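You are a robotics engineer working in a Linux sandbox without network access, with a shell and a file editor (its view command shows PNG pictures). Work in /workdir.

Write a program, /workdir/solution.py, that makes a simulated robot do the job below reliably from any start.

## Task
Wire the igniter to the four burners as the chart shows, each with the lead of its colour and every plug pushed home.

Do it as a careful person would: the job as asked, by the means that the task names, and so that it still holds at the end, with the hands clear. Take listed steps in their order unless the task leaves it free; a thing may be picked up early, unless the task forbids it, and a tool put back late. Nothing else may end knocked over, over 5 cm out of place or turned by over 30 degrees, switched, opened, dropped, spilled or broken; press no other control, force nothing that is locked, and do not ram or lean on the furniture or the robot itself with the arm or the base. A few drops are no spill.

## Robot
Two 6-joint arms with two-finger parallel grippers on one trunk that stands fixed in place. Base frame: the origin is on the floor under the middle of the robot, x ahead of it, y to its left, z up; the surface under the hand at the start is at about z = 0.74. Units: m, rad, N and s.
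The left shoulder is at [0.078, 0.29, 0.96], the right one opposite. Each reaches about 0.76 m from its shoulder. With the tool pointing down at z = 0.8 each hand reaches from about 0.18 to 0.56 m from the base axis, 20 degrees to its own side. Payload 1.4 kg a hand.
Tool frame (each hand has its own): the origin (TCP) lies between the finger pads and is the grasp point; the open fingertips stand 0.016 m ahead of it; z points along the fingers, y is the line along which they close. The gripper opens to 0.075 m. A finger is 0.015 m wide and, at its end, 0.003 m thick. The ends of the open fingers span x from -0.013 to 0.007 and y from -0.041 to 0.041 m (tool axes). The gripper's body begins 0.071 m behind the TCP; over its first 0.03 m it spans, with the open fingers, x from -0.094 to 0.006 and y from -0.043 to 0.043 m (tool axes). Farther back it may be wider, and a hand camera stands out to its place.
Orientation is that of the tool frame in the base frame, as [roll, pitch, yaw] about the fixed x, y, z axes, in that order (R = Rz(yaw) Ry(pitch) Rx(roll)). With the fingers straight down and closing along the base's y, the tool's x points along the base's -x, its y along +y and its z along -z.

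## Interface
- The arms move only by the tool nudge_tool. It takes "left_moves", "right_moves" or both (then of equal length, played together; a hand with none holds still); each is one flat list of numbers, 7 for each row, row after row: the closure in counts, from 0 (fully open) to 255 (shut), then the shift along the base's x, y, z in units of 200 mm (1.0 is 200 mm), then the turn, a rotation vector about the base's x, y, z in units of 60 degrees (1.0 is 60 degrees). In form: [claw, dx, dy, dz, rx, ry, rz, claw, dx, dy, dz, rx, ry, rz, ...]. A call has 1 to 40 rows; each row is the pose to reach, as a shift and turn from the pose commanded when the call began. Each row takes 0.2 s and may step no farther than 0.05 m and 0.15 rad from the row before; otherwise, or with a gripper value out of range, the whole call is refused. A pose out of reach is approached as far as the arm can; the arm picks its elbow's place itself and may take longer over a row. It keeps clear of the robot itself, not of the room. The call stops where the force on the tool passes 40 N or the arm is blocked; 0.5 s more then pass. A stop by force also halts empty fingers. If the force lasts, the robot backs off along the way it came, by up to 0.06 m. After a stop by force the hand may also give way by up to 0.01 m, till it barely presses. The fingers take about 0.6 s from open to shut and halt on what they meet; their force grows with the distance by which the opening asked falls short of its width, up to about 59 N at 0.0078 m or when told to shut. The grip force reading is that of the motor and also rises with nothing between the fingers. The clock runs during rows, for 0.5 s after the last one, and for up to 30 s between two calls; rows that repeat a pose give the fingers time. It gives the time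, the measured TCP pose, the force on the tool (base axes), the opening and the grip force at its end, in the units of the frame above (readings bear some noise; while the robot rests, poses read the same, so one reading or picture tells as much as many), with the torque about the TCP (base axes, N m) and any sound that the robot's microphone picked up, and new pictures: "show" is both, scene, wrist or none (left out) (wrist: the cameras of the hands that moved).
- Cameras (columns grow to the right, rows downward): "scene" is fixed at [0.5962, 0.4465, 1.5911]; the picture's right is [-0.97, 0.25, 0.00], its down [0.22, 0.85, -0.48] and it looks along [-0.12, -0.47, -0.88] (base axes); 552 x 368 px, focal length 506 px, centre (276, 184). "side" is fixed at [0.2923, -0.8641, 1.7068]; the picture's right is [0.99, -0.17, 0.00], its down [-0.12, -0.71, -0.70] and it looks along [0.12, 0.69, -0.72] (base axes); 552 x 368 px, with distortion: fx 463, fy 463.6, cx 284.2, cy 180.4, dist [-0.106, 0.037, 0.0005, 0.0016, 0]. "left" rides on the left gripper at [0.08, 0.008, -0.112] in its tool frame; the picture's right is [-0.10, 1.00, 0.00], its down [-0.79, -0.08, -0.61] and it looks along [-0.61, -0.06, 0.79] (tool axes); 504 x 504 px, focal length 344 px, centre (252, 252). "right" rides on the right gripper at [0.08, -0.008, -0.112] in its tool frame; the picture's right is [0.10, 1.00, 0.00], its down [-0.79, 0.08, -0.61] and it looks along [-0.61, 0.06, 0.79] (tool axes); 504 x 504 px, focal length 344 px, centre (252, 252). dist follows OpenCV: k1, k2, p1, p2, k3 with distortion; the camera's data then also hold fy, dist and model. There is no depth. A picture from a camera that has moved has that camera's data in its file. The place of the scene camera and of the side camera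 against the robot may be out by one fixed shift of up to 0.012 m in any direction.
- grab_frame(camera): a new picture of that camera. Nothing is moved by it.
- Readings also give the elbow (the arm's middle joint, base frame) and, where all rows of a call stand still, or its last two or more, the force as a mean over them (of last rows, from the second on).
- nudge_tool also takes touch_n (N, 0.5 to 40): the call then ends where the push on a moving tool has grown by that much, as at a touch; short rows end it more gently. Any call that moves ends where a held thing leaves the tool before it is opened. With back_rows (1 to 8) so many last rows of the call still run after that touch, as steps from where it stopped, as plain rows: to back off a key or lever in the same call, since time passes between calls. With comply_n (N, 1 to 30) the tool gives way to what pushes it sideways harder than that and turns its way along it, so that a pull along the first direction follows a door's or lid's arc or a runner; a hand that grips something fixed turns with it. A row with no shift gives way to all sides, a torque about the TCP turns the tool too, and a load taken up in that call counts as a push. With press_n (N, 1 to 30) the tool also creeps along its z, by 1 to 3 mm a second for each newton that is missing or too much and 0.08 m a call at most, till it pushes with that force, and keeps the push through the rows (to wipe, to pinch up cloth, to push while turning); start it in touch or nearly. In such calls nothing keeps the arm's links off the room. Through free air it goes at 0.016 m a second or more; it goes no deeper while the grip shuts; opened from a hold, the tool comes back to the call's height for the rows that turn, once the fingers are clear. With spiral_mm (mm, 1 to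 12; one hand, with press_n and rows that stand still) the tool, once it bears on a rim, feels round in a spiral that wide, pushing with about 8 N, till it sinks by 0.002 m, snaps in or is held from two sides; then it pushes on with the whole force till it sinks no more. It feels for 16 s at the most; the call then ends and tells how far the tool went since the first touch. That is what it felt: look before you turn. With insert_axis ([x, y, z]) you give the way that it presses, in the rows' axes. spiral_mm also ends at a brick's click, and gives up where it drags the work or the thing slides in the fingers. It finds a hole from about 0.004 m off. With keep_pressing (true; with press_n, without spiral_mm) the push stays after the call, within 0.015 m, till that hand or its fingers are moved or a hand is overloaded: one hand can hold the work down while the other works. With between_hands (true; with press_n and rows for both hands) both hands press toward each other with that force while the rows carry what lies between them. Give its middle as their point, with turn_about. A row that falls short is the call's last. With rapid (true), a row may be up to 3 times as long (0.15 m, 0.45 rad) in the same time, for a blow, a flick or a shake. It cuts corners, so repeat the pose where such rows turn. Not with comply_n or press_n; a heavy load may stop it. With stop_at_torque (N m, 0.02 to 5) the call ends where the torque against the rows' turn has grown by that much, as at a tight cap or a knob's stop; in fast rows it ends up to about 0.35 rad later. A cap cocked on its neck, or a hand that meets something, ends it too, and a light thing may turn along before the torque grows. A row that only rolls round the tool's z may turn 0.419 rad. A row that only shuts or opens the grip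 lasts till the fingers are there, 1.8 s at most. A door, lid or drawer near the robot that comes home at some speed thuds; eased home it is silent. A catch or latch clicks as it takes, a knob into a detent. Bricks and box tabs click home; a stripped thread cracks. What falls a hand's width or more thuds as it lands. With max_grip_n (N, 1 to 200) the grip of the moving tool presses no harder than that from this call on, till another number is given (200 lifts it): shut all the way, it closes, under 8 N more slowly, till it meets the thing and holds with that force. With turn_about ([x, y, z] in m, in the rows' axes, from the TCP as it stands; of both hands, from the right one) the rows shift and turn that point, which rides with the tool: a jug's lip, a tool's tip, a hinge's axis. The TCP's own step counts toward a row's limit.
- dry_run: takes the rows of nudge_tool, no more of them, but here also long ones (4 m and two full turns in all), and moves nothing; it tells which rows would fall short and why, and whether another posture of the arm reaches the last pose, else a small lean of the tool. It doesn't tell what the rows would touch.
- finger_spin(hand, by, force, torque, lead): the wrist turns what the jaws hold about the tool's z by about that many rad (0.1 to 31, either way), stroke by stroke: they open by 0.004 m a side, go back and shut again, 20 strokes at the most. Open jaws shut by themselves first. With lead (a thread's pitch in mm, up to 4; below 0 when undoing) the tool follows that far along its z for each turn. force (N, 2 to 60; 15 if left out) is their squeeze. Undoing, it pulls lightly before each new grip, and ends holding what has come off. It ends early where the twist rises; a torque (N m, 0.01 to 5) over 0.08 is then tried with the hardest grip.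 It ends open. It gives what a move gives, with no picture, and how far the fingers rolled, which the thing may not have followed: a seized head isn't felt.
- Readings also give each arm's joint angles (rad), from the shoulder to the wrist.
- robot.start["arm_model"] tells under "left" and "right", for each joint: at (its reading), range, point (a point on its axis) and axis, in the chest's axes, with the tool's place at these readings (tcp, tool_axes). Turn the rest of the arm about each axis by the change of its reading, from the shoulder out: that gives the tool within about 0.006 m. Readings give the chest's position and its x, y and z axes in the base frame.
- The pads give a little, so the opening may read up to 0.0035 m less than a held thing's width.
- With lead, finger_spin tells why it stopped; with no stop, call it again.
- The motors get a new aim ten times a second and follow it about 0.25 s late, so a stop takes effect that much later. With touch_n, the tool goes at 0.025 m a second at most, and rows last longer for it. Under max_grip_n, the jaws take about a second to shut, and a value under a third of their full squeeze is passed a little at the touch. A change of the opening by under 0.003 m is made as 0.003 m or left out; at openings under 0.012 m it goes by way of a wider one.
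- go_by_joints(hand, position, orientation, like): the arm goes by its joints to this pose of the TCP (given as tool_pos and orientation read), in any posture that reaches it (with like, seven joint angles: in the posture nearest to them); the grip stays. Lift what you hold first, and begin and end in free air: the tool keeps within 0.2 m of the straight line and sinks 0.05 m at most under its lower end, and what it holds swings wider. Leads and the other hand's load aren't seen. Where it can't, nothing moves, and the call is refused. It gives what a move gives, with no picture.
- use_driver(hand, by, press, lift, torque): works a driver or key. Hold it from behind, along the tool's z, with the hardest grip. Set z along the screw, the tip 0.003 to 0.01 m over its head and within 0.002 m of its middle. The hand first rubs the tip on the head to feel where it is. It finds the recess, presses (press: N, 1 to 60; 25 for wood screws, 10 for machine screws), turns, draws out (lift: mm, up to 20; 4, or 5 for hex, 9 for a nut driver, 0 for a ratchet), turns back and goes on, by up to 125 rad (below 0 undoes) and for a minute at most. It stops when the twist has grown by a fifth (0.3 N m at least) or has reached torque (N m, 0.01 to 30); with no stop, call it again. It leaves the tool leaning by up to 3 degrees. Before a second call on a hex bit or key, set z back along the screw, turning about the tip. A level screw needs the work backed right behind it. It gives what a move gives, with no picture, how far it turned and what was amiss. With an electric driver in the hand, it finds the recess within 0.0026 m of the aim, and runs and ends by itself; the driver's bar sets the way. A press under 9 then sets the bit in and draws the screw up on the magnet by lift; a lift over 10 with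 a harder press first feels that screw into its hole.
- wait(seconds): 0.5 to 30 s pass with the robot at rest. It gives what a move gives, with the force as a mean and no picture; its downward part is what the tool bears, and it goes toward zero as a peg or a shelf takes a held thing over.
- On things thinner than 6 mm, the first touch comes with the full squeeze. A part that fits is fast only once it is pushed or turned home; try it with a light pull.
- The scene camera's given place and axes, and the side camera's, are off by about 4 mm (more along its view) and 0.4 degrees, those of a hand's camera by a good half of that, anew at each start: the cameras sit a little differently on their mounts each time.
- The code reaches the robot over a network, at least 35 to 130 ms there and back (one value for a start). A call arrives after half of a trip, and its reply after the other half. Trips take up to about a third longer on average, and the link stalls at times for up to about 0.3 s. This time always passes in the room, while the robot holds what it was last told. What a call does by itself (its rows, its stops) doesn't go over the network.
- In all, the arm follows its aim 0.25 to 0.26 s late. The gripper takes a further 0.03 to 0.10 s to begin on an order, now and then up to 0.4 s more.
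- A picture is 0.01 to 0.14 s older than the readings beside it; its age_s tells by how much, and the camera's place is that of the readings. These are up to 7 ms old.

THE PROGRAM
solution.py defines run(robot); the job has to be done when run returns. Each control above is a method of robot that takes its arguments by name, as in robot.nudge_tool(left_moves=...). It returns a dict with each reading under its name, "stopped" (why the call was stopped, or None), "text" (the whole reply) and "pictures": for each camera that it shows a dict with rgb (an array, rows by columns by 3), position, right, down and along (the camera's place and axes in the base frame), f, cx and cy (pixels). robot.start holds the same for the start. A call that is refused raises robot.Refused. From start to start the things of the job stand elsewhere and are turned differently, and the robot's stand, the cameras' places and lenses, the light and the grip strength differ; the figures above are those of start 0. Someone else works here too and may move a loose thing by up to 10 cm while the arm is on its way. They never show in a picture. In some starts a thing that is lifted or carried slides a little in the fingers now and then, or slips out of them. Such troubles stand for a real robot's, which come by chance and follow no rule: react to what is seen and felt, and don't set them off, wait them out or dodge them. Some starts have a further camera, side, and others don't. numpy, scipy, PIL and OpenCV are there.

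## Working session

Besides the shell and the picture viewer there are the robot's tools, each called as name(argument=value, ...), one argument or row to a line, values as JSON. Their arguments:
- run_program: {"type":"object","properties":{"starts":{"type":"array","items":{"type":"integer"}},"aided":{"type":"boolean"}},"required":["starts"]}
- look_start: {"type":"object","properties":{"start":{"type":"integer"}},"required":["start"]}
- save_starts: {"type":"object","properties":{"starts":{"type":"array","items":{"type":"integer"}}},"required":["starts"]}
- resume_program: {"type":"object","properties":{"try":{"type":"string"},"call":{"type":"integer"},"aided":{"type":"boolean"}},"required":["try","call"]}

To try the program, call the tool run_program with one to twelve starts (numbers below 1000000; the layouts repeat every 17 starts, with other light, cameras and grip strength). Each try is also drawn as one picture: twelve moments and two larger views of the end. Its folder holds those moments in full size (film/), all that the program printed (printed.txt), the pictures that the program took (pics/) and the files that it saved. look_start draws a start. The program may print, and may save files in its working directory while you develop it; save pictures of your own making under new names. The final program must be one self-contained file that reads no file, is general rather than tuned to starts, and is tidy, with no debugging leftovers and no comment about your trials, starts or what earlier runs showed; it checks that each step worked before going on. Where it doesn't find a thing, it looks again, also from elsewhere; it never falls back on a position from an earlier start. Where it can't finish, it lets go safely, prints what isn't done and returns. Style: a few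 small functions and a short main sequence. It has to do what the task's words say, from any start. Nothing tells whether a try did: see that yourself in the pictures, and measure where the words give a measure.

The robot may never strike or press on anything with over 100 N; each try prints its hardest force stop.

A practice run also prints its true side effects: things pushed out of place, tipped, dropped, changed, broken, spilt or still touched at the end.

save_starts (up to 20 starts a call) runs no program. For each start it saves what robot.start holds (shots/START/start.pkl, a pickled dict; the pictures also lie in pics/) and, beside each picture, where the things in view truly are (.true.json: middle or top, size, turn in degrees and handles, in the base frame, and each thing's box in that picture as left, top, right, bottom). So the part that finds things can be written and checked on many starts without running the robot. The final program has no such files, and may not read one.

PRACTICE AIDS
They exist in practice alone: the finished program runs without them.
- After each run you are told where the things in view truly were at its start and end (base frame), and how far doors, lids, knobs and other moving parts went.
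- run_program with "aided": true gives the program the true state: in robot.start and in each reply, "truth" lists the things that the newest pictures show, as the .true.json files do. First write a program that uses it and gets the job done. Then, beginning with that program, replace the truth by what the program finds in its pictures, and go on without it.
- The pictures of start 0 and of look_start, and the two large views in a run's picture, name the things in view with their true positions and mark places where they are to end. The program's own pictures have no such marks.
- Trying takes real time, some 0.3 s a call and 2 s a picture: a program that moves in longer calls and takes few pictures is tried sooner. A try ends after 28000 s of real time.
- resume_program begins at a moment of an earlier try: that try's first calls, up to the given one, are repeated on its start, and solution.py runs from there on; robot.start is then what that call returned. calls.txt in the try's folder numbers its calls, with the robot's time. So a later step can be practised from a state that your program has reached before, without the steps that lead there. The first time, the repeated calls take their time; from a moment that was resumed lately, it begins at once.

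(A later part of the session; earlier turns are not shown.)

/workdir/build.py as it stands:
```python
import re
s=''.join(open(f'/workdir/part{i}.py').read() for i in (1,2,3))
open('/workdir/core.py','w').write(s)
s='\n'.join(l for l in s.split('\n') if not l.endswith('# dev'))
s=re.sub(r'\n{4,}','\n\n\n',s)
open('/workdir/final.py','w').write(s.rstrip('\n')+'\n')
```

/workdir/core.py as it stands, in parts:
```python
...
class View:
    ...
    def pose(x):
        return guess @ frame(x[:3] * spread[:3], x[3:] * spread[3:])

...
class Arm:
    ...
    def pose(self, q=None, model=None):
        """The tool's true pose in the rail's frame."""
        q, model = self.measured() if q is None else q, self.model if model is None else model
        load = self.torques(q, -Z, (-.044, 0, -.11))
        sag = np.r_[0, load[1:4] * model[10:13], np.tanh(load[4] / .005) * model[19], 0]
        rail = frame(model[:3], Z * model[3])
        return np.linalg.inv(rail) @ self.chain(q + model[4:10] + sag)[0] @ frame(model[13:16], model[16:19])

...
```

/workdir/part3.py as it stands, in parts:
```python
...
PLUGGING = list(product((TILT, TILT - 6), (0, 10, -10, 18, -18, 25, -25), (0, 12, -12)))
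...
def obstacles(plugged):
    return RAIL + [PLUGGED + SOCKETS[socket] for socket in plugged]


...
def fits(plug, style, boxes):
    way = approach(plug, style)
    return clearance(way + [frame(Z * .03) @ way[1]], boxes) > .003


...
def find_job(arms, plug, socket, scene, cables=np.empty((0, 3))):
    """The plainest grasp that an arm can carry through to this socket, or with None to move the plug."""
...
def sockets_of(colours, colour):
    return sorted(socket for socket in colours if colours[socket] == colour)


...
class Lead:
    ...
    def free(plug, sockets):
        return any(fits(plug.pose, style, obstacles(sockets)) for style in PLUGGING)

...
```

```bash
cd /workdir && head -c 29000 part3.py
```

```text
# Getting to know the rail

OUTLOOKS = [(0, 0), (-.06, .08), (.04, -.1), (.06, .12)]


def survey_pose(arm, shift=(0, 0)):
    return view_pose([shift[0] - .14, (.2 + shift[1]) * arm.outward, LYING], .41, 0, 64)


def sight_rail(arm, view):
    """Fits the arm's model to the sockets in a picture; tells whether the igniter was in it."""
    rings = orange_rings(view)
    if rings is not None:
        arm.calibrate(view, dict(zip(IGNITER, rings)))
        arm.calibrate(view, match_rings(view))
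    return rings is not None


def learn(arm):
    """Finds the rail, and how the arm and its camera truly stand to it."""
    views = [arm.look()]
    for x, y in product((-.17, -.24), (0, .13, -.13)):
        if arm.reaches(hand_pose([x, y, .22], 0, 20)):
            arm.go(hand_pose([x, y, .22], 0, 20))
            views.append(arm.look())
            if orange_rings(views[-1]) is not None:
                break
    else:
        raise Setback('the igniter is nowhere to be seen')
    arm.find_mount(views + [View(arm, arm.robot.start['pictures'][arm.side])])
    sight_rail(arm, views[-1])
    for y, reach, yaw, dip in ((0, .26, 0, 48), (0, .25, -42, 42), (0, .24, 25, 36), (.06, .22, 0, 28)):
        pose = view_pose(Y * y * arm.outward, reach, yaw * arm.outward, dip)
        if arm.reaches(pose):
            arm.go(pose, opening=0)
            sight_rail(arm, arm.look())
        else: log('  unreachable', y, yaw)  # dev
    arm.go(survey_pose(arm))
    sight_rail(arm, arm.look())
    arm.park()
    log(arm.model)  # dev


def read_wiring(arms):
    labels = socket_labels([sighting for arm in arms for sighting in arm.sightings.items()])
    for dip, y, arm in product((27, 33, 21), (0, .08), arms):
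        pose = view_pose([.16, y * arm.outward, .09], .41, 0, dip)
        if arm.reaches(pose):
            arm.go(pose)
            read_chart.dev = None  # dev
            wiring = read_chart(arm.look(), labels)
            log('chart', dip, y, arm.side, wiring, read_chart.dev and read_chart.dev[3])  # dev
            arm.park()
            if wiring:
                return wiring
    raise Setback('the chart is not readable')


def survey(arms, shift):
    """Looks over the mat with both hands."""
    views = []
    for arm in arms:
        if arm.reaches(survey_pose(arm, shift)):
            arm.go(survey_pose(arm, shift), opening=0)
            views.append(arm.look())
            arm.park()
    return views


def loose_plugs(views, colours, boxes):
    """A loose plug for each entry in this list of colours, as far as the pictures show them."""
    plugs = []
    for colour in sorted(set(colours)):
        seen = [(distance(plug.pose, view.camera) - plug.share / 2, plug) for view in views for plug in find_plugs(view, colour, boxes)]
        for _, plug in sorted(seen, key=lambda entry: entry[0]):
            if not any(same(plug, other) for other in plugs) and [other.colour for other in plugs].count(colour) < colours.count(colour):
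                plugs.append(plug)
    log('survey', REC.n, ' '.join(f'{p.colour[0]}({p.pose[0, 3] * 1e3:.0f},{p.pose[1, 3] * 1e3:.0f},{heading(p.pose):.0f}) {p.share:.2f}' for p in plugs), 'MISSING' * (len(colours) - len(plugs)))  # dev
    return plugs


# Planning: a grasp's style is the hand's tilt along the plug, its lean to one side and its skew.

GRASP_OPENING = .024
TRAVEL = .09
TILT = 41
PLUGGING = list(product((TILT, TILT - 6), (0, 10, -10, 18, -18, 25, -25), (0, 12, -12)))
SHIFTING = PLUGGING + list(product((25, 10), (0, 15, -15, 25, -25), (0, 180)))
PULLING = list(product((10, 25, TILT), (0,), (0, 180)))
# What the half-open fingertips sweep on their way in, in the tool's frame.
TIPS = np.array([[-.009, -.017, -.03], [.01, .017, .016]])
# What a job has to reckon with. `wanted` and `plugged` give the colour of each empty and each filled socket.
Scene = namedtuple('Scene', 'arms views wanted plugged plugs failures')
Job = namedtuple('Job', 'arm plug style socket')


def hand_points():
    """Points on the half-open fingers, the gripper's body and the camera, in the tool's frame."""
    points = [*lattice((-.094, -.043, -.13), (.006, .043, -.07), .014), *lattice((.006, -.025, -.13), (.098, .025, -.094), .014)]
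    for z, side in product(np.linspace(-.07, .016, 15), (-1, 1)):
        y = side * (GRASP_OPENING / 2 + np.interp(z, [-.055, -.03, -.011, .016], [.027, .015, .007, .002]))
        points += [(x, y, z) for x in np.linspace(.81 * z - .019, .006, 7)]
    return np.array(points)


HAND = hand_points()


def same(plug, other, within=.018):
    return plug.colour == other.colour and distance(plug.pose, other.pose) < within


def obstacles(plugged):
    return RAIL + [PLUGGED + SOCKETS[socket] for socket in plugged]


def clearance(poses, boxes):
    points = np.concatenate([carry(pose, HAND) for pose in poses])
    return min((np.linalg.norm(points - points.clip(*box), axis=1).min() for box in boxes), default=1)


def grasp_pose(plug, style):
    """The fingers' lowest corners come beside the plug, just high enough to pass over a cable."""
    tilt, lean, skew = style
    droop = np.clip(-np.degrees(plug[2, 0]), 0, 20) * (skew != 180)
    corner = frame(plug[:3, 3]) @ turned(Z, heading(plug) + skew) @ frame([-.0075 * tilt / TILT, 0, abs(lean) * 1.3e-4 - .003])
    return corner @ turned(X, lean) @ hand_pose((0, 0, 0), 0, tilt - droop) @ frame([-.006, 0, -.016])


def usual_hold(style):
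    """Where a plug comes to sit in the tool's frame, once the fingers have squared it."""
    tilt, lean, skew = style
    return np.linalg.inv(frame(Z * abs(lean) * 1.6e-4) @ grasp_pose(np.eye(4), (tilt, 0, 180 * (skew == 180))))


def backed(pose, length):
    return pose @ frame(-Z * length)


def raised(pose):
    return frame(Z * max(TRAVEL - pose[2, 3], 0)) @ pose


def approach(plug, style):
    """The way in to a plug: overhead, down, along the fingers."""
    grasp = grasp_pose(plug, style)
    return [raised(backed(grasp, .05) @ turned(Y, 10)), backed(grasp, .05), backed(grasp, .025), grasp]


def fits(plug, style, boxes):
    way = approach(plug, style)
    return clearance(way + [frame(Z * .03) @ way[1]], boxes) > .003


def home(socket):
    return frame(SOCKETS[socket] - X * .013)


def at_socket(socket, hold, offset):
    """The hand's pose with the plug at this offset from home."""
    return frame(offset) @ home(socket) @ np.linalg.inv(hold)


def ending(socket, style):
    """The poses that bound the hand's way to a socket."""
    return [at_socket(socket, usual_hold(style), offset) for offset in (X * .01, [-.04, 0, .075]) if socket is not None]


def awkwardness(plug, style, scene):
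    """Counts against a grasp: slant, missing the plug's faces, other plugs, arches, and having failed before."""
    tilt, lean, skew = style
    grasp = grasp_pose(plug.pose, style)
    askew = np.degrees(np.arccos(min(np.abs(grasp[:3, 1] @ plug.pose[:3, 1:3]).max(), 1)))
    others = [np.percentile(carry(other.pose, BODY), [0, 100], axis=0) for other in scene.plugs if not same(plug, other)]
    touches = [clearance([grasp], boxes) < .001 for boxes in (others, [ARCH + SOCKETS[socket] for socket in scene.plugged])]
    failed = sum(same(plug, job.plug) and abs(job.style[1] - lean) < 9 for job in scene.failures)
    return TILT - tilt + abs(lean) + abs(skew) + 3 * max(askew - 20, 0) + np.dot(touches, [40, 8]) + 15 * failed


def snags(plug, style, cables):
    points = carry(np.linalg.inv(grasp_pose(plug, style)), cables)
    return ((points > TIPS[0]) & (points < TIPS[1])).all(1).sum() > 8


def find_job(arms, plug, socket, scene, cables=np.empty((0, 3))):
    """The plainest grasp that an arm can carry through to this socket, or with None to move the plug."""
    styles = [style for style in (SHIFTING if socket is None else PLUGGING)
              if fits(plug.pose, style, obstacles(scene.plugged)) and not snags(plug.pose, style, cables)]
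    styles.sort(key=lambda style: awkwardness(plug, style, scene))
    for style, arm in product(styles, sorted(arms, key=lambda arm: arm.outward * plug.pose[1, 0])):
        if arm.reaches(*approach(plug.pose, style)[::-1], *ending(socket, style)):
            return Job(arm, plug, style, socket)
    return None


def sockets_of(colours, colour):
    return sorted(socket for socket in colours if colours[socket] == colour)


def course(start, end, firmness):
    """The likely course of a cable from a plug in a socket to the other one, as seen from above."""
    bow, t = max(.24 - .3 * abs(end - start)[1, 3], .17), np.linspace(0, 1, 40)[:, None]
    return ((1 - t) ** 2 * ((1 + 2 * t) * start[:2, 3] - 3 * t * bow * start[:2, 0])
            + t ** 2 * ((3 - 2 * t) * end[:2, 3] - 3 * (1 - t) * bow * firmness * end[:2, 0]))


class Lead:
    """A lead as it lies now or is expected to lie, with the steps that can follow."""

    LENGTH = .39

    def __init__(self, plugs, filled, empty):
        ends = [home(socket) for socket in filled] + [plug.pose for plug in plugs]
        self.started = bool(filled and empty)
        self.course = course(*ends, .4 if empty else 1) if filled and len(ends) == 2 else None
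        self.steps = [self.step(plug, socket, plugs, filled, empty) for plug in plugs for socket in empty]

    def step(self, plug, socket, plugs, filled, empty):
        """Plugging one end in may cross the lead, and may drag the other end along or against the rail."""
        others, cost = [], 0
        for other in plugs:
            if other is not plug:
                drag = max(np.linalg.norm(np.diff(course(home(socket), other.pose, .4), axis=0), axis=1).sum() - self.LENGTH, 0)
                others.append(other._replace(pose=other.pose @ frame(-X * drag)))
                crossed = (socket == empty[0]) != (plug.pose[1, 3] > other.pose[1, 3])
                cost = 2 * drag + .8 * crossed + np.interp(other.pose[0, 3], [-.06, 0], [0, 1])
        return plug, socket, cost, Lead(others, filled + [socket], [other for other in empty if other != socket])

    def hinders(self, plug):
        """Counts this cable against taking a plug: most where it arches over it, less over its tail."""
        if self.course is None:
            return 0
        tail, weights = carry(plug.pose, np.outer([.005, -.015, -.035, -.07, -.1, -.13], X)), np.repeat([1, .2], 3)
        misses = np.linalg.norm(self.course[:, None] - tail[:, :2], axis=2)
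        arch = np.interp(self.course[:, :1], [-.11, -.05], [1, 2])
        return (np.clip(1.5 - misses / .02, 0, 1) * arch * weights).max() + .2 * self.started


def rate_steps(scene):
    """Each plug and socket that can come next, with the least trouble that it takes to finish that way."""
    @cache
    def hindrance(lead, index, other):
        return other.hinders(lead.steps[index][0])

    def choices(leads):
        for lead in leads:
            for index, (plug, socket, cost, after) in enumerate(lead.steps):
                others = leads - {lead}
                yield cost + sum(hindrance(lead, index, other) for other in others) + least(others | {after}), plug, socket

    @cache
    def least(leads):
        return min((cost for cost, *_ in choices(leads)), default=0)

    return list(choices(frozenset(Lead([plug for plug in scene.plugs if plug.colour == colour],
                                       sockets_of(scene.plugged, colour), sockets_of(scene.wanted, colour)) for colour in COLOURS)))


def plan(scene):
    """The next job: the one that leaves the other plugs best to get at, and near the rail first."""
    def free(plug, sockets):
        return any(fits(plug.pose, style, obstacles(sockets)) for style in PLUGGING)

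    def rank(option):
        cost, plug, _ = option
        return cost - plug.pose[0, 3] + .7 * sum(same(plug, job.plug, .03) for job in scene.failures)

    handy, options = [plug for plug in scene.plugs if free(plug, scene.plugged)], rate_steps(scene)
    options += [(cost + (1.5 if any(plug is other for other in handy) else .01), plug, None) for cost, plug, _ in options]
    log('  options', ' '.join(f'{o[1].colour[0]}{"+-"[int(o[1].pose[1, 0] < 0)]}{o[2]}:{rank(o):.2f}' for o in sorted(options, key=rank)[:7]))  # dev
    for _, plug, socket in sorted(options, key=rank):
        job = find_job(scene.arms, plug, socket, scene)
        if job and (socket is None or all(free(other, [*scene.plugged, socket]) for other in handy if other is not plug)):
            return job
    return None


def stray(scene):
    """A plug that no job gets at. One that is hidden is taken to lie where its cable ends."""
    if scene.plugs:
        return scene.plugs[len(scene.failures) % len(scene.plugs)]
    colour = next(iter(scene.wanted.values()))
    start = SOCKETS[sockets_of(scene.plugged, colour)].sum(0)
    spots = [spot for view in scene.views for spot in cable_spots(view, colour)]
    return Plug(colour, frame(max(spots, key=lambda spot: np.linalg.norm(spot - start), default=start)))


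def clear_spot(job, scene):
    """The hand's pose to put a plug on bare mat nearby, from where an arm can take it to its socket."""
    def bare(spot):
        return max(view.part(view.masks['mat'], spot, room) for view in scene.views)

    plug, plain, room = job.plug.pose, PLUGGING[0], lattice((-.045, -.02, 0), (.028, .02, 0), .002)
    socket = min(sockets_of(scene.wanted, job.plug.colour), key=lambda socket: socket * plug[1, 0])
    takers = [arm for arm in scene.arms if arm.reaches(*ending(socket, plain))]
    spots = [frame([x, y, LYING]) @ turned(Z, yaw) for x in (-.085, -.11, -.135, -.16)
             for y in np.arange(-.27, .28, .03) for yaw in (0, 30, -30, 60, -60, 85, -85)]
    spots.sort(key=lambda spot: distance(spot, plug) + .03 * np.linalg.norm(gap(spot, plug)[3:]) + .6 * (1 - bare(spot)))
    for spot in spots:
        hand = frame(Z * .002) @ spot @ np.linalg.inv(usual_hold(job.style))
        if (fits(spot, plain, obstacles(range(8))) and clearance([hand], obstacles(scene.plugged)) > .005
                and job.arm.reaches(hand, raised(hand)) and any(arm.reaches(*approach(spot, plain)) for arm in takers)):
            return hand
    raise Setback('there is no place to put the plug')


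# Handling

def look_again(job, scene):
    """Looks at the plug from overhead, and fits the job to how it lies now."""
    job.arm.settle(approach(job.plug.pose, job.style)[0], within=.004, opening=GRASP_OPENING)
    view = job.arm.look()
    plug = next((plug for plug in find_plugs(view, job.plug.colour, []) if same(plug, job.plug)), None)
    log('  above', desc((plug or job.plug).pose), plug and round(plug.share, 2), round(view.part(view.foreign(job.plug.colour), (plug or job.plug).pose, TOP), 2)); show(view, plug or job.plug, 'above' if plug else 'LOST')  # dev
    if plug is None and view.part(view.masks['mat'], job.plug.pose, INSIDE) > .4:
        raise Setback('the plug is no longer there')
    if plug is None or view.part(view.foreign(plug.colour), plug.pose, TOP) > .1:
        raise Covered('a cable lies over the plug')
    cables = raised_cables(plug, job.plug)
    job = find_job([job.arm], plug, job.socket, scene, cables) or find_job([job.arm], plug, None, scene, cables)
    if job is None:
        raise Covered('the hand cannot get at the plug')
    log('  style', job.style, job.socket, len(cables))  # dev
    return job


def take(arm, plug, style):
    """Closes in on a plug by sight, grips it and lifts it."""
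    *way, grasp = approach(plug.pose, style)
    arm.go(*way, step=.025, shake=6)
    closer = fit_plug(arm.look(), plug.colour, plug.pose, LOOSE)
    log('  near', desc(closer.pose), round(closer.share, 2)); show(closer.view, closer, 'near')  # dev
    if closer.share > .45:
        better = grasp_pose(closer.pose, style)
        grasp = better if arm.reaches(better) else frame(closer.pose[:3, 3] - plug.pose[:3, 3]) @ grasp
    elif closer.view.part(closer.view.masks['mat'], plug.pose, INSIDE) > .6:
        raise Setback('the plug is no longer there')
    arm.go(grasp, step=.012, shake=8)
    log('  off', (gap(grasp, arm.pose()) * 1e3).round(1))  # dev
    short = gap(arm.pose(), grasp)
    if short[2] < -.004:
        arm.go(frame(short[:3].clip(-.012, .012)) @ grasp, step=.004, shake=8)
        log('  off2', (gap(grasp, arm.pose()) * 1e3).round(1))  # dev
    arm.grip(0)
    log('  width', arm.width())  # dev
    if not .0095 < arm.width() < .0138:
        show(arm.look(), plug, 'WIDTH')  # dev
        arm.grip(GRASP_OPENING)
        raise Setback('the fingers did not close on the plug alone')
    arm.go(way[1], way[0], step=.025)


def measure_hold(arm, colour, usual):
    """Where the plug sits in the tool's frame. The sockets in the picture refine the arm's model."""
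    view = arm.look()
    arm.calibrate(view, match_rings(view))
    hand = arm.pose(view.q)
    plug = fit_plug(view, colour, hand @ usual, HELD)
    log('  hold', REC.n, desc(np.linalg.inv(hand @ usual) @ plug.pose), round(plug.share, 2), 'w', arm.width(), truth(colour)); show(view, plug, 'hold')  # dev
    if not arm.holds() or plug.share < .3:
        raise Setback('the plug is not in the fingers')
    return np.linalg.inv(hand) @ plug.pose


def enter(arm, socket, hold, aside):
    """Sets the pin on the socket's mouth without force, and then lets a light push draw it in."""
    arm.settle(at_socket(socket, hold, aside - X * .015), within=.002)
    log('  aimed', desc(frame(-SOCKETS[socket]) @ arm.pose() @ hold))  # dev
    for depth in (-.008, -.003):
        arm.go(at_socket(socket, hold, aside + X * depth), shake=8)
    light = arm.pushing(at_socket(socket, hold, aside - X * .004), 4)
    arm.play(arm.line(arm.command, light, .005) + arm.dither(light, 4))
    log('  light', round((arm.pose() @ hold)[0, 3] * 1e3 + 13, 1), desc(frame(-SOCKETS[socket]) @ arm.pose() @ hold), arm.reply[arm.side + '_wrist_force'])  # dev


def push(arm, pose, force):
    """Pushes a plug into its socket, or pulls, and relaxes; gives how far the hand then is beyond this pose."""
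    peak = arm.pushing(pose, force)
    arm.play(arm.line(arm.command, peak, .015) + [peak] + arm.line(peak, arm.pushing(pose, 0), .02))
    log('  push', force, round(gap(pose, arm.pose())[0] * 1e3, 1), arm.heard)  # dev
    return gap(pose, arm.pose())[0]


def push_home(arm, pose):
    """Pushes till the plug snaps in, and tries it with a light pull; tells whether it is fast."""
    arm.heard = ''
    for force in (20, 24, 28):
        if push(arm, pose, force) < -.007 or 'snap' in arm.heard:
            break
    if 'snap' not in arm.heard or push(arm, pose, -6) < -.008 or not arm.holds():
        return False
    push(arm, pose, 14)
    return 'pop' not in arm.heard


def plug_in(arm, colour, usual, socket):
    arm.go(raised(at_socket(socket, usual, [-.04, .03 * arm.outward, 0])))
    for side, aside in ((arm.outward, 0), (-arm.outward, -.002), (arm.outward, .002)):
        arm.go(at_socket(socket, usual, [-.04, .03 * side, .035]))
        hold = measure_hold(arm, colour, usual)
        arm.settle(at_socket(socket, hold, [-.025, 0, .015]), at_socket(socket, hold, X * -.02), within=.002)
        hold = measure_hold(arm, colour, usual)
        enter(arm, socket, hold, Z * aside)
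        if push_home(arm, at_socket(socket, hold, X * 0)):
            return
        arm.go(at_socket(socket, hold, X * -.04), step=.015)
    raise Setback('the plug does not go home')


def put_down(job, scene):
    arm, hand = job.arm, clear_spot(job, scene)
    arm.go(raised(arm.pose(arm.command)), raised(hand))
    arm.go(hand, step=.02, shake=4)


def pull_cable(arm, plug, grip, shift, style):
    """Pinches a plug's cable on the mat, draws it by this shift and lays it down."""
    arm.settle(*approach(grip, style)[:2], within=.003, opening=GRASP_OPENING)
    seen = min(free_cable(arm.look(), plug), key=lambda pose: distance(pose, grip), default=grip)
    log('  seen', desc(seen))  # dev
    grasp = grasp_pose(seen if distance(seen, grip) < .03 else grip, style)
    arm.go(frame(Z * .015) @ grasp, step=.025, shake=8)
    arm.go(frame(Z * -.007) @ grasp, step=.004)
    log('  down', (gap(grasp, arm.pose()) * 1e3).round(1))  # dev
    arm.grip(.001)
    log('  width', arm.width()); show(arm.look(), Plug('', grip), 'cable')  # dev
    if not .0015 < arm.width() < .007:
        raise Setback('the fingers did not close on the cable alone')
    arm.go(*(frame(offset) @ grasp for offset in (Z * .025, shift + Z * .025, shift + Z * .015)), step=.015)


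def uncover(plug, scene):
    """Draws a plug out from under other cables, by the nearest free and low stretch of its own."""
    grips = [grip for view in scene.views for grip in free_cable(view, plug)]
    grips.sort(key=lambda grip: distance(grip, plug.pose) + 2 * max(grip[0, 3] + .11, 0))
    for grip, style, arm in product(grips, PULLING, scene.arms):
        end = grip @ frame(-X * np.clip(distance(grip, plug.pose) + .01, .055, .18))
        end[0, 3] = np.clip(end[0, 3], -.21, -.08)
        if all(fits(pose, style, obstacles(scene.plugged)) and arm.reaches(*approach(pose, style)) for pose in (grip, end)):
            log('  PULL', arm.side, desc(grip), desc(end), style)  # dev
            return pull_cable(arm, plug, grip, end[:3, 3] - grip[:3, 3], style)
    raise Setback('no part of its cable is free')


def press_in(arm, socket):
    """Takes hold of a plug that stands in its socket, and pushes it home."""
    pose = at_socket(socket, usual_hold(PLUGGING[0]), X * -.001)
    arm.settle(raised(backed(pose, .05)), backed(pose, .05), backed(pose, .025), within=.002, opening=GRASP_OPENING)
    arm.go(pose, step=.012, shake=8)
    arm.grip(0)
    log('PRESS', socket, arm.width(), (gap(pose, arm.pose()) * 1e3).round(1))  # dev
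    if .0095 < arm.width() < .0138:
        push(arm, pose, 20)


def let_go(arm):
    """Opens the fingers a little, draws them off along themselves and parks the arm."""
    if arm.parked():
        return
    arm.grip(GRASP_OPENING)
    pose = arm.pose()
    if pose[2, 3] < TRAVEL - .02:
        for way in ([backed(pose, .04), raised(backed(pose, .04))], [raised(pose)], [frame(Z * .04) @ pose]):
            if arm.reaches(*way):
                with suppress(Setback):
                    arm.go(*way, step=.025)
                break
    arm.park()


def carry_out(job, scene):
    """Plugs a plug in, or else brings it to a better place; tells whether it is plugged in."""
    log('JOB', job.arm.side, job.plug.colour, desc(job.plug.pose), job.style, job.socket)  # dev
    try:
        job = look_again(job, scene)
        take(job.arm, job.plug, job.style)
        if job.socket is not None:
            plug_in(job.arm, job.plug.colour, usual_hold(job.style), job.socket)
            return True
    except Covered:
        log('COVERED')  # dev
        job.arm.park()
        uncover(job.plug, scene)
    except Setback:
        if job.arm.holds():
            put_down(job, scene)
        raise
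    else:
        put_down(job, scene)
    return False


def inspect(arm, wiring):
    """Looks along this arm's half of the rail; gives the empty sockets, and those whose plug stands out."""
    poses = (view_pose([-.013, .09 * arm.outward, 0], .25, 0, dip) for dip in (52, 45, 38))
    arm.go(next(filter(arm.reaches, poses), survey_pose(arm)), opening=0)
    view = arm.look()
    arm.park()
    plugs = {socket: fit_plug(view, colour, home(socket), SEATED, tries=2) for socket, colour in wiring.items() if view.shows(SOCKETS[socket])}
    depths = {socket: plug.pose[0, 3] for socket, plug in plugs.items() if plug.share > .45}
    log('INSPECT', arm.side, list(match_rings(view)), ' '.join(f'{k}:{p.pose[0, 3] * 1e3 + 13:.1f}/{p.share:.2f}' for k, p in plugs.items()))  # dev
    usual = np.percentile(list(depths.values()) or 0, 70)
    return set(match_rings(view)), [socket for socket in depths if depths[socket] < usual - .001 and SOCKETS[socket, 1] * arm.outward > 0]


def seat_all(arms, wiring):
    """Pushes home again any plug that has slid back; gives the sockets that have lost their plug."""
    empty = set()
    for arm in arms:
        for _ in range(3):
            lost, proud = inspect(arm, wiring)
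            empty |= lost
            if not proud:
                break
            for socket in proud:
                with suppress(Setback):
                    press_in(arm, socket)
                let_go(arm)
    return empty


def wire_up(arms, wiring):
    """Plugs in one plug after another, each after a fresh look. Gives the sockets that are done."""
    plugged, failures, stalled = {}, [], 0
    while stalled < 10 and len(failures) < 10:
        if plugged == wiring:
            empty = seat_all(arms, wiring)
            if not empty:
                break
            log('REVOKED', plugged, empty)  # dev
            plugged = {socket: colour for socket, colour in plugged.items() if socket not in empty}
        views = survey(arms, OUTLOOKS[max(stalled - 1, 0) % len(OUTLOOKS)])
        empty = {socket for view in views for socket in match_rings(view)}
        if empty & plugged.keys(): log('REVOKED', plugged, empty)  # dev
        plugged = {socket: colour for socket, colour in plugged.items() if socket not in empty}
        wanted = {socket: colour for socket, colour in wiring.items() if socket not in plugged}
        scene = Scene(arms, views, wanted, plugged, loose_plugs(views, list(wanted.values()), obstacles(plugged)), failures)
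        job, stalled = plan(scene), stalled + 1
        try:
            if job and carry_out(job, scene):
                plugged[job.socket], stalled = job.plug.colour, 0
            elif not job and stalled > 2:
                uncover(stray(scene), scene)
        except Setback as setback:
            print(f'Trying again: {setback}')
            log('SETBACK', setback)  # dev
            failures += [job] if job else []
        for arm in arms:
            let_go(arm)
    return plugged


def run(robot):
    arms = [Arm(robot, 'left'), Arm(robot, 'right')]
    try:
        for arm in arms:
            arm.park()
        for arm in arms:
            learn(arm)
        wiring = read_wiring(arms)
        plugged = wire_up(arms, wiring)
    except (Setback, robot.Refused) as setback:
        print(f'Not done: {setback}')
        log('NOT DONE', setback)  # dev
        for arm in arms:
            let_go(arm)
        return
    for socket in sorted(wiring.keys() - plugged.keys()):
        print(f'Not done: socket {socket + 1} from the left has no {wiring[socket]} plug')
```

```bash
cd /workdir && tail -c +29001 part3.py
```

```text
(no output)
```

```bash
cd /workdir && export OMP_NUM_THREADS=1 && cat t3.py && cat stub.py && V=1 timeout 500 python t3.py 12
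```

```text
from dbg import *
from core import *
import time,sys
class REC: n=0
builtins.REC=REC
if os.environ.get('V'): builtins.log=print
W={0:'blue',1:'red',2:'red',3:'yellow',4:'blue',5:'white',6:'white',7:'yellow'}
def hs(j,sc):
    h=sum(Lead([p for p in sc.plugs if p.colour==c],sockets_of(sc.plugged,c),[]).hinders(j.plug) for c in COLOURS if c!=j.plug.colour)
    return f'[{h:.1f}]' if h>.45 else ''
for n in map(int,sys.argv[1:]):
    arms=cached(n); t=time.time(); views=[a.all[-1] for a in arms]
    plugs=loose_plugs(views,list(W.values()),RAIL)
    plugged={}; s=''; k=0
    while plugs and k<13:
        k+=1
        sc=Scene(arms,views,{k:c for k,c in W.items() if k not in plugged},plugged,plugs,[]); j=plan(sc)
        if not j: s+=' STUCK '+str([desc(p.pose) for p in plugs]); break
        s+=f' {j.arm.side[0].upper()}{j.plug.colour[0]}({j.plug.pose[0,3]*100:.0f},{j.plug.pose[1,3]*100:.0f}){j.socket}'+hs(j,sc)
        plugs=[p for p in plugs if p is not j.plug]
        if j.socket is None:
            sp=clear_spot(j,sc)@usual_hold(j.style); plugs.append(j.plug._replace(pose=sp)); s+='>'+desc(sp)
        else:
            L=Lead([p for p in sc.plugs if p.colour==j.plug.colour],sockets_of(plugged,j.plug.colour),sockets_of(sc.wanted,j.plug.colour))
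            after=[st[3] for st in L.steps if st[0] is j.plug and st[1]==j.socket][0]
            plugs=[p for p in plugs if p.colour!=j.plug.colour]+[st[0] for st in after.steps]
            plugged[j.socket]=j.plug.colour
    print(n,round(time.time()-t),s,flush=True)
import sys; sys.path.insert(0, '/workdir')
import harness, core, dbg
def run(robot): harness.run(robot, core.run)
survey 0 b(-127,-285,-89) 0.78 b(-151,106,92) 0.76 r(-41,114,92) 0.81 r(-9,-276,-89) 0.81 w(-79,140,91) 0.88 w(-57,-252,-89) 0.87 y(-185,183,92) 0.85 y(-167,-208,-89) 0.83 
  options w-6:1.20 w+5:1.27 b-4:1.49 b+0:1.79 w-5:2.00 w+6:2.07 r-2:2.25
  options w+5:1.22 b-4:1.71 b+0:2.26 r-2:2.28 b-0:2.47 b+4:2.50 y-7:2.53
  options b-4:1.27 r-2:1.55 b-0:2.07 b+4:2.10 r+1:2.22 y+3:2.23 y-7:2.33
  options b+0:1.30 r-2:1.55 y-7:2.51 y+3:2.51 r+1:2.62 r-1:2.64 b+None:2.80
  options b+0:1.97 y+3:2.14 r-2:2.63 b+None:3.47 y+None:3.64 r+2:3.67 r-1:3.72
  options b+0:1.82 r-2:2.08 r-1:3.16 b+None:3.32 r+2:3.52 r-None:3.58 r-None:4.66
  options b+0:1.66 r-2:2.95 b+None:3.16 r+2:3.40 r-1:3.75 r-None:4.45 r+1:4.74
  options r-2:1.55 r-1:2.35 r+2:3.00 r-None:3.05 r-None:3.85 r+1:4.22 r+None:4.50
  options r-1:0.50 r-None:2.00
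  options r-1:0.09 r-None:1.59
12 26  Lw(-6,-25)6 Rw(-8,14)5 Lb(-13,-29)4 Ry(-17,-21)7 Ry(-18,13)3 Rb(-15,11)None>(-110.0,90.0,-27.5|y60 p-0 r0) Lb(-11,9)0 Lr(-4,11)2[0.8] Rr(-1,-27)None[0.5]>(-85.0,-270.0,-27.5|y-60 p-0 r0) Lr(-8,-27)1
```

```bash
cd /workdir && export OMP_NUM_THREADS=1 && python - <<'E'
s=open('part3.py').read()
s=s.replace("""    def free(plug, sockets):
        return any(fits(plug.pose, style, obstacles(sockets)) for style in PLUGGING)
""","""    def free(plug, sockets):
        return any(find_job(scene.arms, plug, socket, scene._replace(plugged=sockets)) for socket in sockets_of(scene.wanted, plug.colour))
""")
s=s.replace("return cost - plug.pose[0, 3] + .7","return cost - np.interp(plug.pose[0, 3], [-.25, -.04, 0], [0, .2, 1]) + .7")
s=s.replace(".all(1).sum() > 8",".all(1).sum() > 20")
open('part3.py','w').write(s)
E
python build.py; (timeout 570 python t3.py 12 16 0 1 2 3 4 5 > /tmp/a.txt &  timeout 570 python t3.py 6 7 8 9 10 11 13 14 15 > /tmp/b.txt; wait); cat /tmp/a.txt /tmp/b.txt
```

```text
12 87  Rw(-8,14)5 Rr(-1,-28)2 Lw(-6,-25)6 Lb(-13,-29)4 Rb(-15,11)None>(-110.0,90.0,-27.5|y60 p-0 r0) Lr(-4,11)1 Lb(-11,9)0[1.0] Ry(-19,18)3 Ry(-17,-21)7
16 47  Ly(-4,-7)3 Rw(-4,11)5 Rw(-5,-26)6 Lr(-10,-19)2 Ry(-11,30)7 Rr(-12,20)1 Lb(-14,-16)4[1.9] Lb(-13,23)0
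0 30  Rw(-3,24)5 Lw(-6,-16)6 Lr(-10,-19)2 Ry(-9,-26)7 Ry(-19,12)3 Rr(-10,21)1 Lb(-15,29)0 Lb(-19,-10)4[1.0]
1 37  Rr(-8,19)1 Lr(-9,-20)2 Lw(-5,-15)6 Lb(-14,-11)4 Lw(-4,22)5 Lb(-8,27)0 Ry(-20,22)3 Ly(-20,-17)None>(-160.0,-150.0,-27.5|y-60 p-0 r0) Ry(-16,-15)7
2 26  Lr(-0,-28)2 Lr(-4,11)1 Lb(-11,-17)4 Lb(-12,22)0 Ly(-17,28)3 Ly(-17,-11)7 Lw(-7,26)5[0.5] Lw(-5,-13)6[0.7]
3 27  Rb(-3,30)0 Lb(-4,-9)4 Rw(-3,12)5 Rw(-6,-27)6 Rr(-12,-26)2 Rr(-11,13)1 Ry(-21,14)3 Ry(-21,-25)7
4 38  Rw(-4,-17)6 Rw(-8,21)5 Rb(-15,-27)4 Rb(-10,11)0 Rr(-3,13)1 Rr(-8,-21)2 Ry(-12,26)3 Ly(-18,-12)None[1.0]>(-135.0,-120.0,-27.5|y-60 p-0 r0) Ry(-14,-12)7[1.0]
5 28  Lr(-2,-11)2 Rw(-3,14)5 Rr(-15,26)1 Lb(-6,29)0 Lb(-15,-8)4 Rw(-7,-26)6 Ry(-17,21)3 Ry(-17,-18)7
6 35  Lr(-3,-7)2 Rw(-2,24)5 Rw(-8,-14)6 Rb(-16,-26)4 Rb(-13,13)0 Lr(-5,31)1 Ry(-17,26)3 Ly(-22,-13)None>(-135.0,-120.0,-27.5|y-60 p-0 r0) Ry(-14,-12)7[1.0]
7 23  Rw(-8,20)5 Rw(-13,-18)6 Ry(-4,8)3 Rr(-3,-23)2 Rr(-10,14)1 Rb(-8,-26)4 Rb(-15,11)0[1.0] Ry(-14,-29)7
8 24  Lw(-4,-17)6 Lb(-15,-14)4 Rw(-4,21)5 Rb(-19,25)0 Rr(-10,13)1 Ry(-16,11)3[0.5] Rr(-8,-21)2 Ry(-20,-28)7
9 42  Rw(-5,-30)6 Rw(-7,10)5 Rr(-9,20)1 Lb(-20,-25)4 Lb(-13,13)0 Lr(-9,-20)2 Ry(-20,20)3 Ly(-21,-19)None>(-160.0,-180.0,-27.5|y-60 p-0 r0) Ry(-16,-18)7
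10 91  Lr(-4,27)1 Lr(-5,-13)2 Lw(-7,23)5 Lw(-8,-17)6 Rb(-10,-23)4 Rb(-19,15)None>(-135.0,150.0,-27.5|y60 p-0 r0) Lb(-14,15)0[0.8] Ly(-13,31)3 Ly(-20,-8)None[0.6]>(-160.0,-150.0,-27.5|y-60 p-0 r0) Ry(-16,-15)7
11 33  Lb(-2,-31)4 Lw(-5,20)5 Lw(-6,-18)6 Lr(-10,19)1 Rb(-3,7)None>(-135.0,90.0,-27.5|y60 p0 r0) Lb(-14,9)0 Ry(-18,11)3 Lr(-9,-20)2 Ly(-21,-27)7
13 67  Lb(-9,28)0 Lb(-14,-10)4 Lw(-4,13)5 Lr(-7,-16)2[0.5] Lw(-11,-25)6 Rr(-16,21)None>(-85.0,150.0,-27.5|y60 p0 r0) Lr(-8,15)1[0.9] Ry(-19,15)3 Ly(-17,-24)7
14 29  Lr(-11,-11)2 Rw(-4,-23)6 Rw(-6,16)5 Rr(-13,28)1 Lb(-4,33)0 Lb(-18,-3)4 Ry(-16,19)3 Ry(-21,-20)7
15 27  Rw(-3,-15)6 Rw(-3,21)5 Rb(-12,-25)4 Rb(-20,13)0 Rr(-2,-30)1 Rr(-3,8)2[0.8] Ry(-17,22)3 Ry(-21,-16)7
```

```bash
cd /workdir && cp stub.py solution.py; cp core.py old/core_030.py; mkdir -p old/p030; cp part?.py old/p030/
```

```text
(no output)
```

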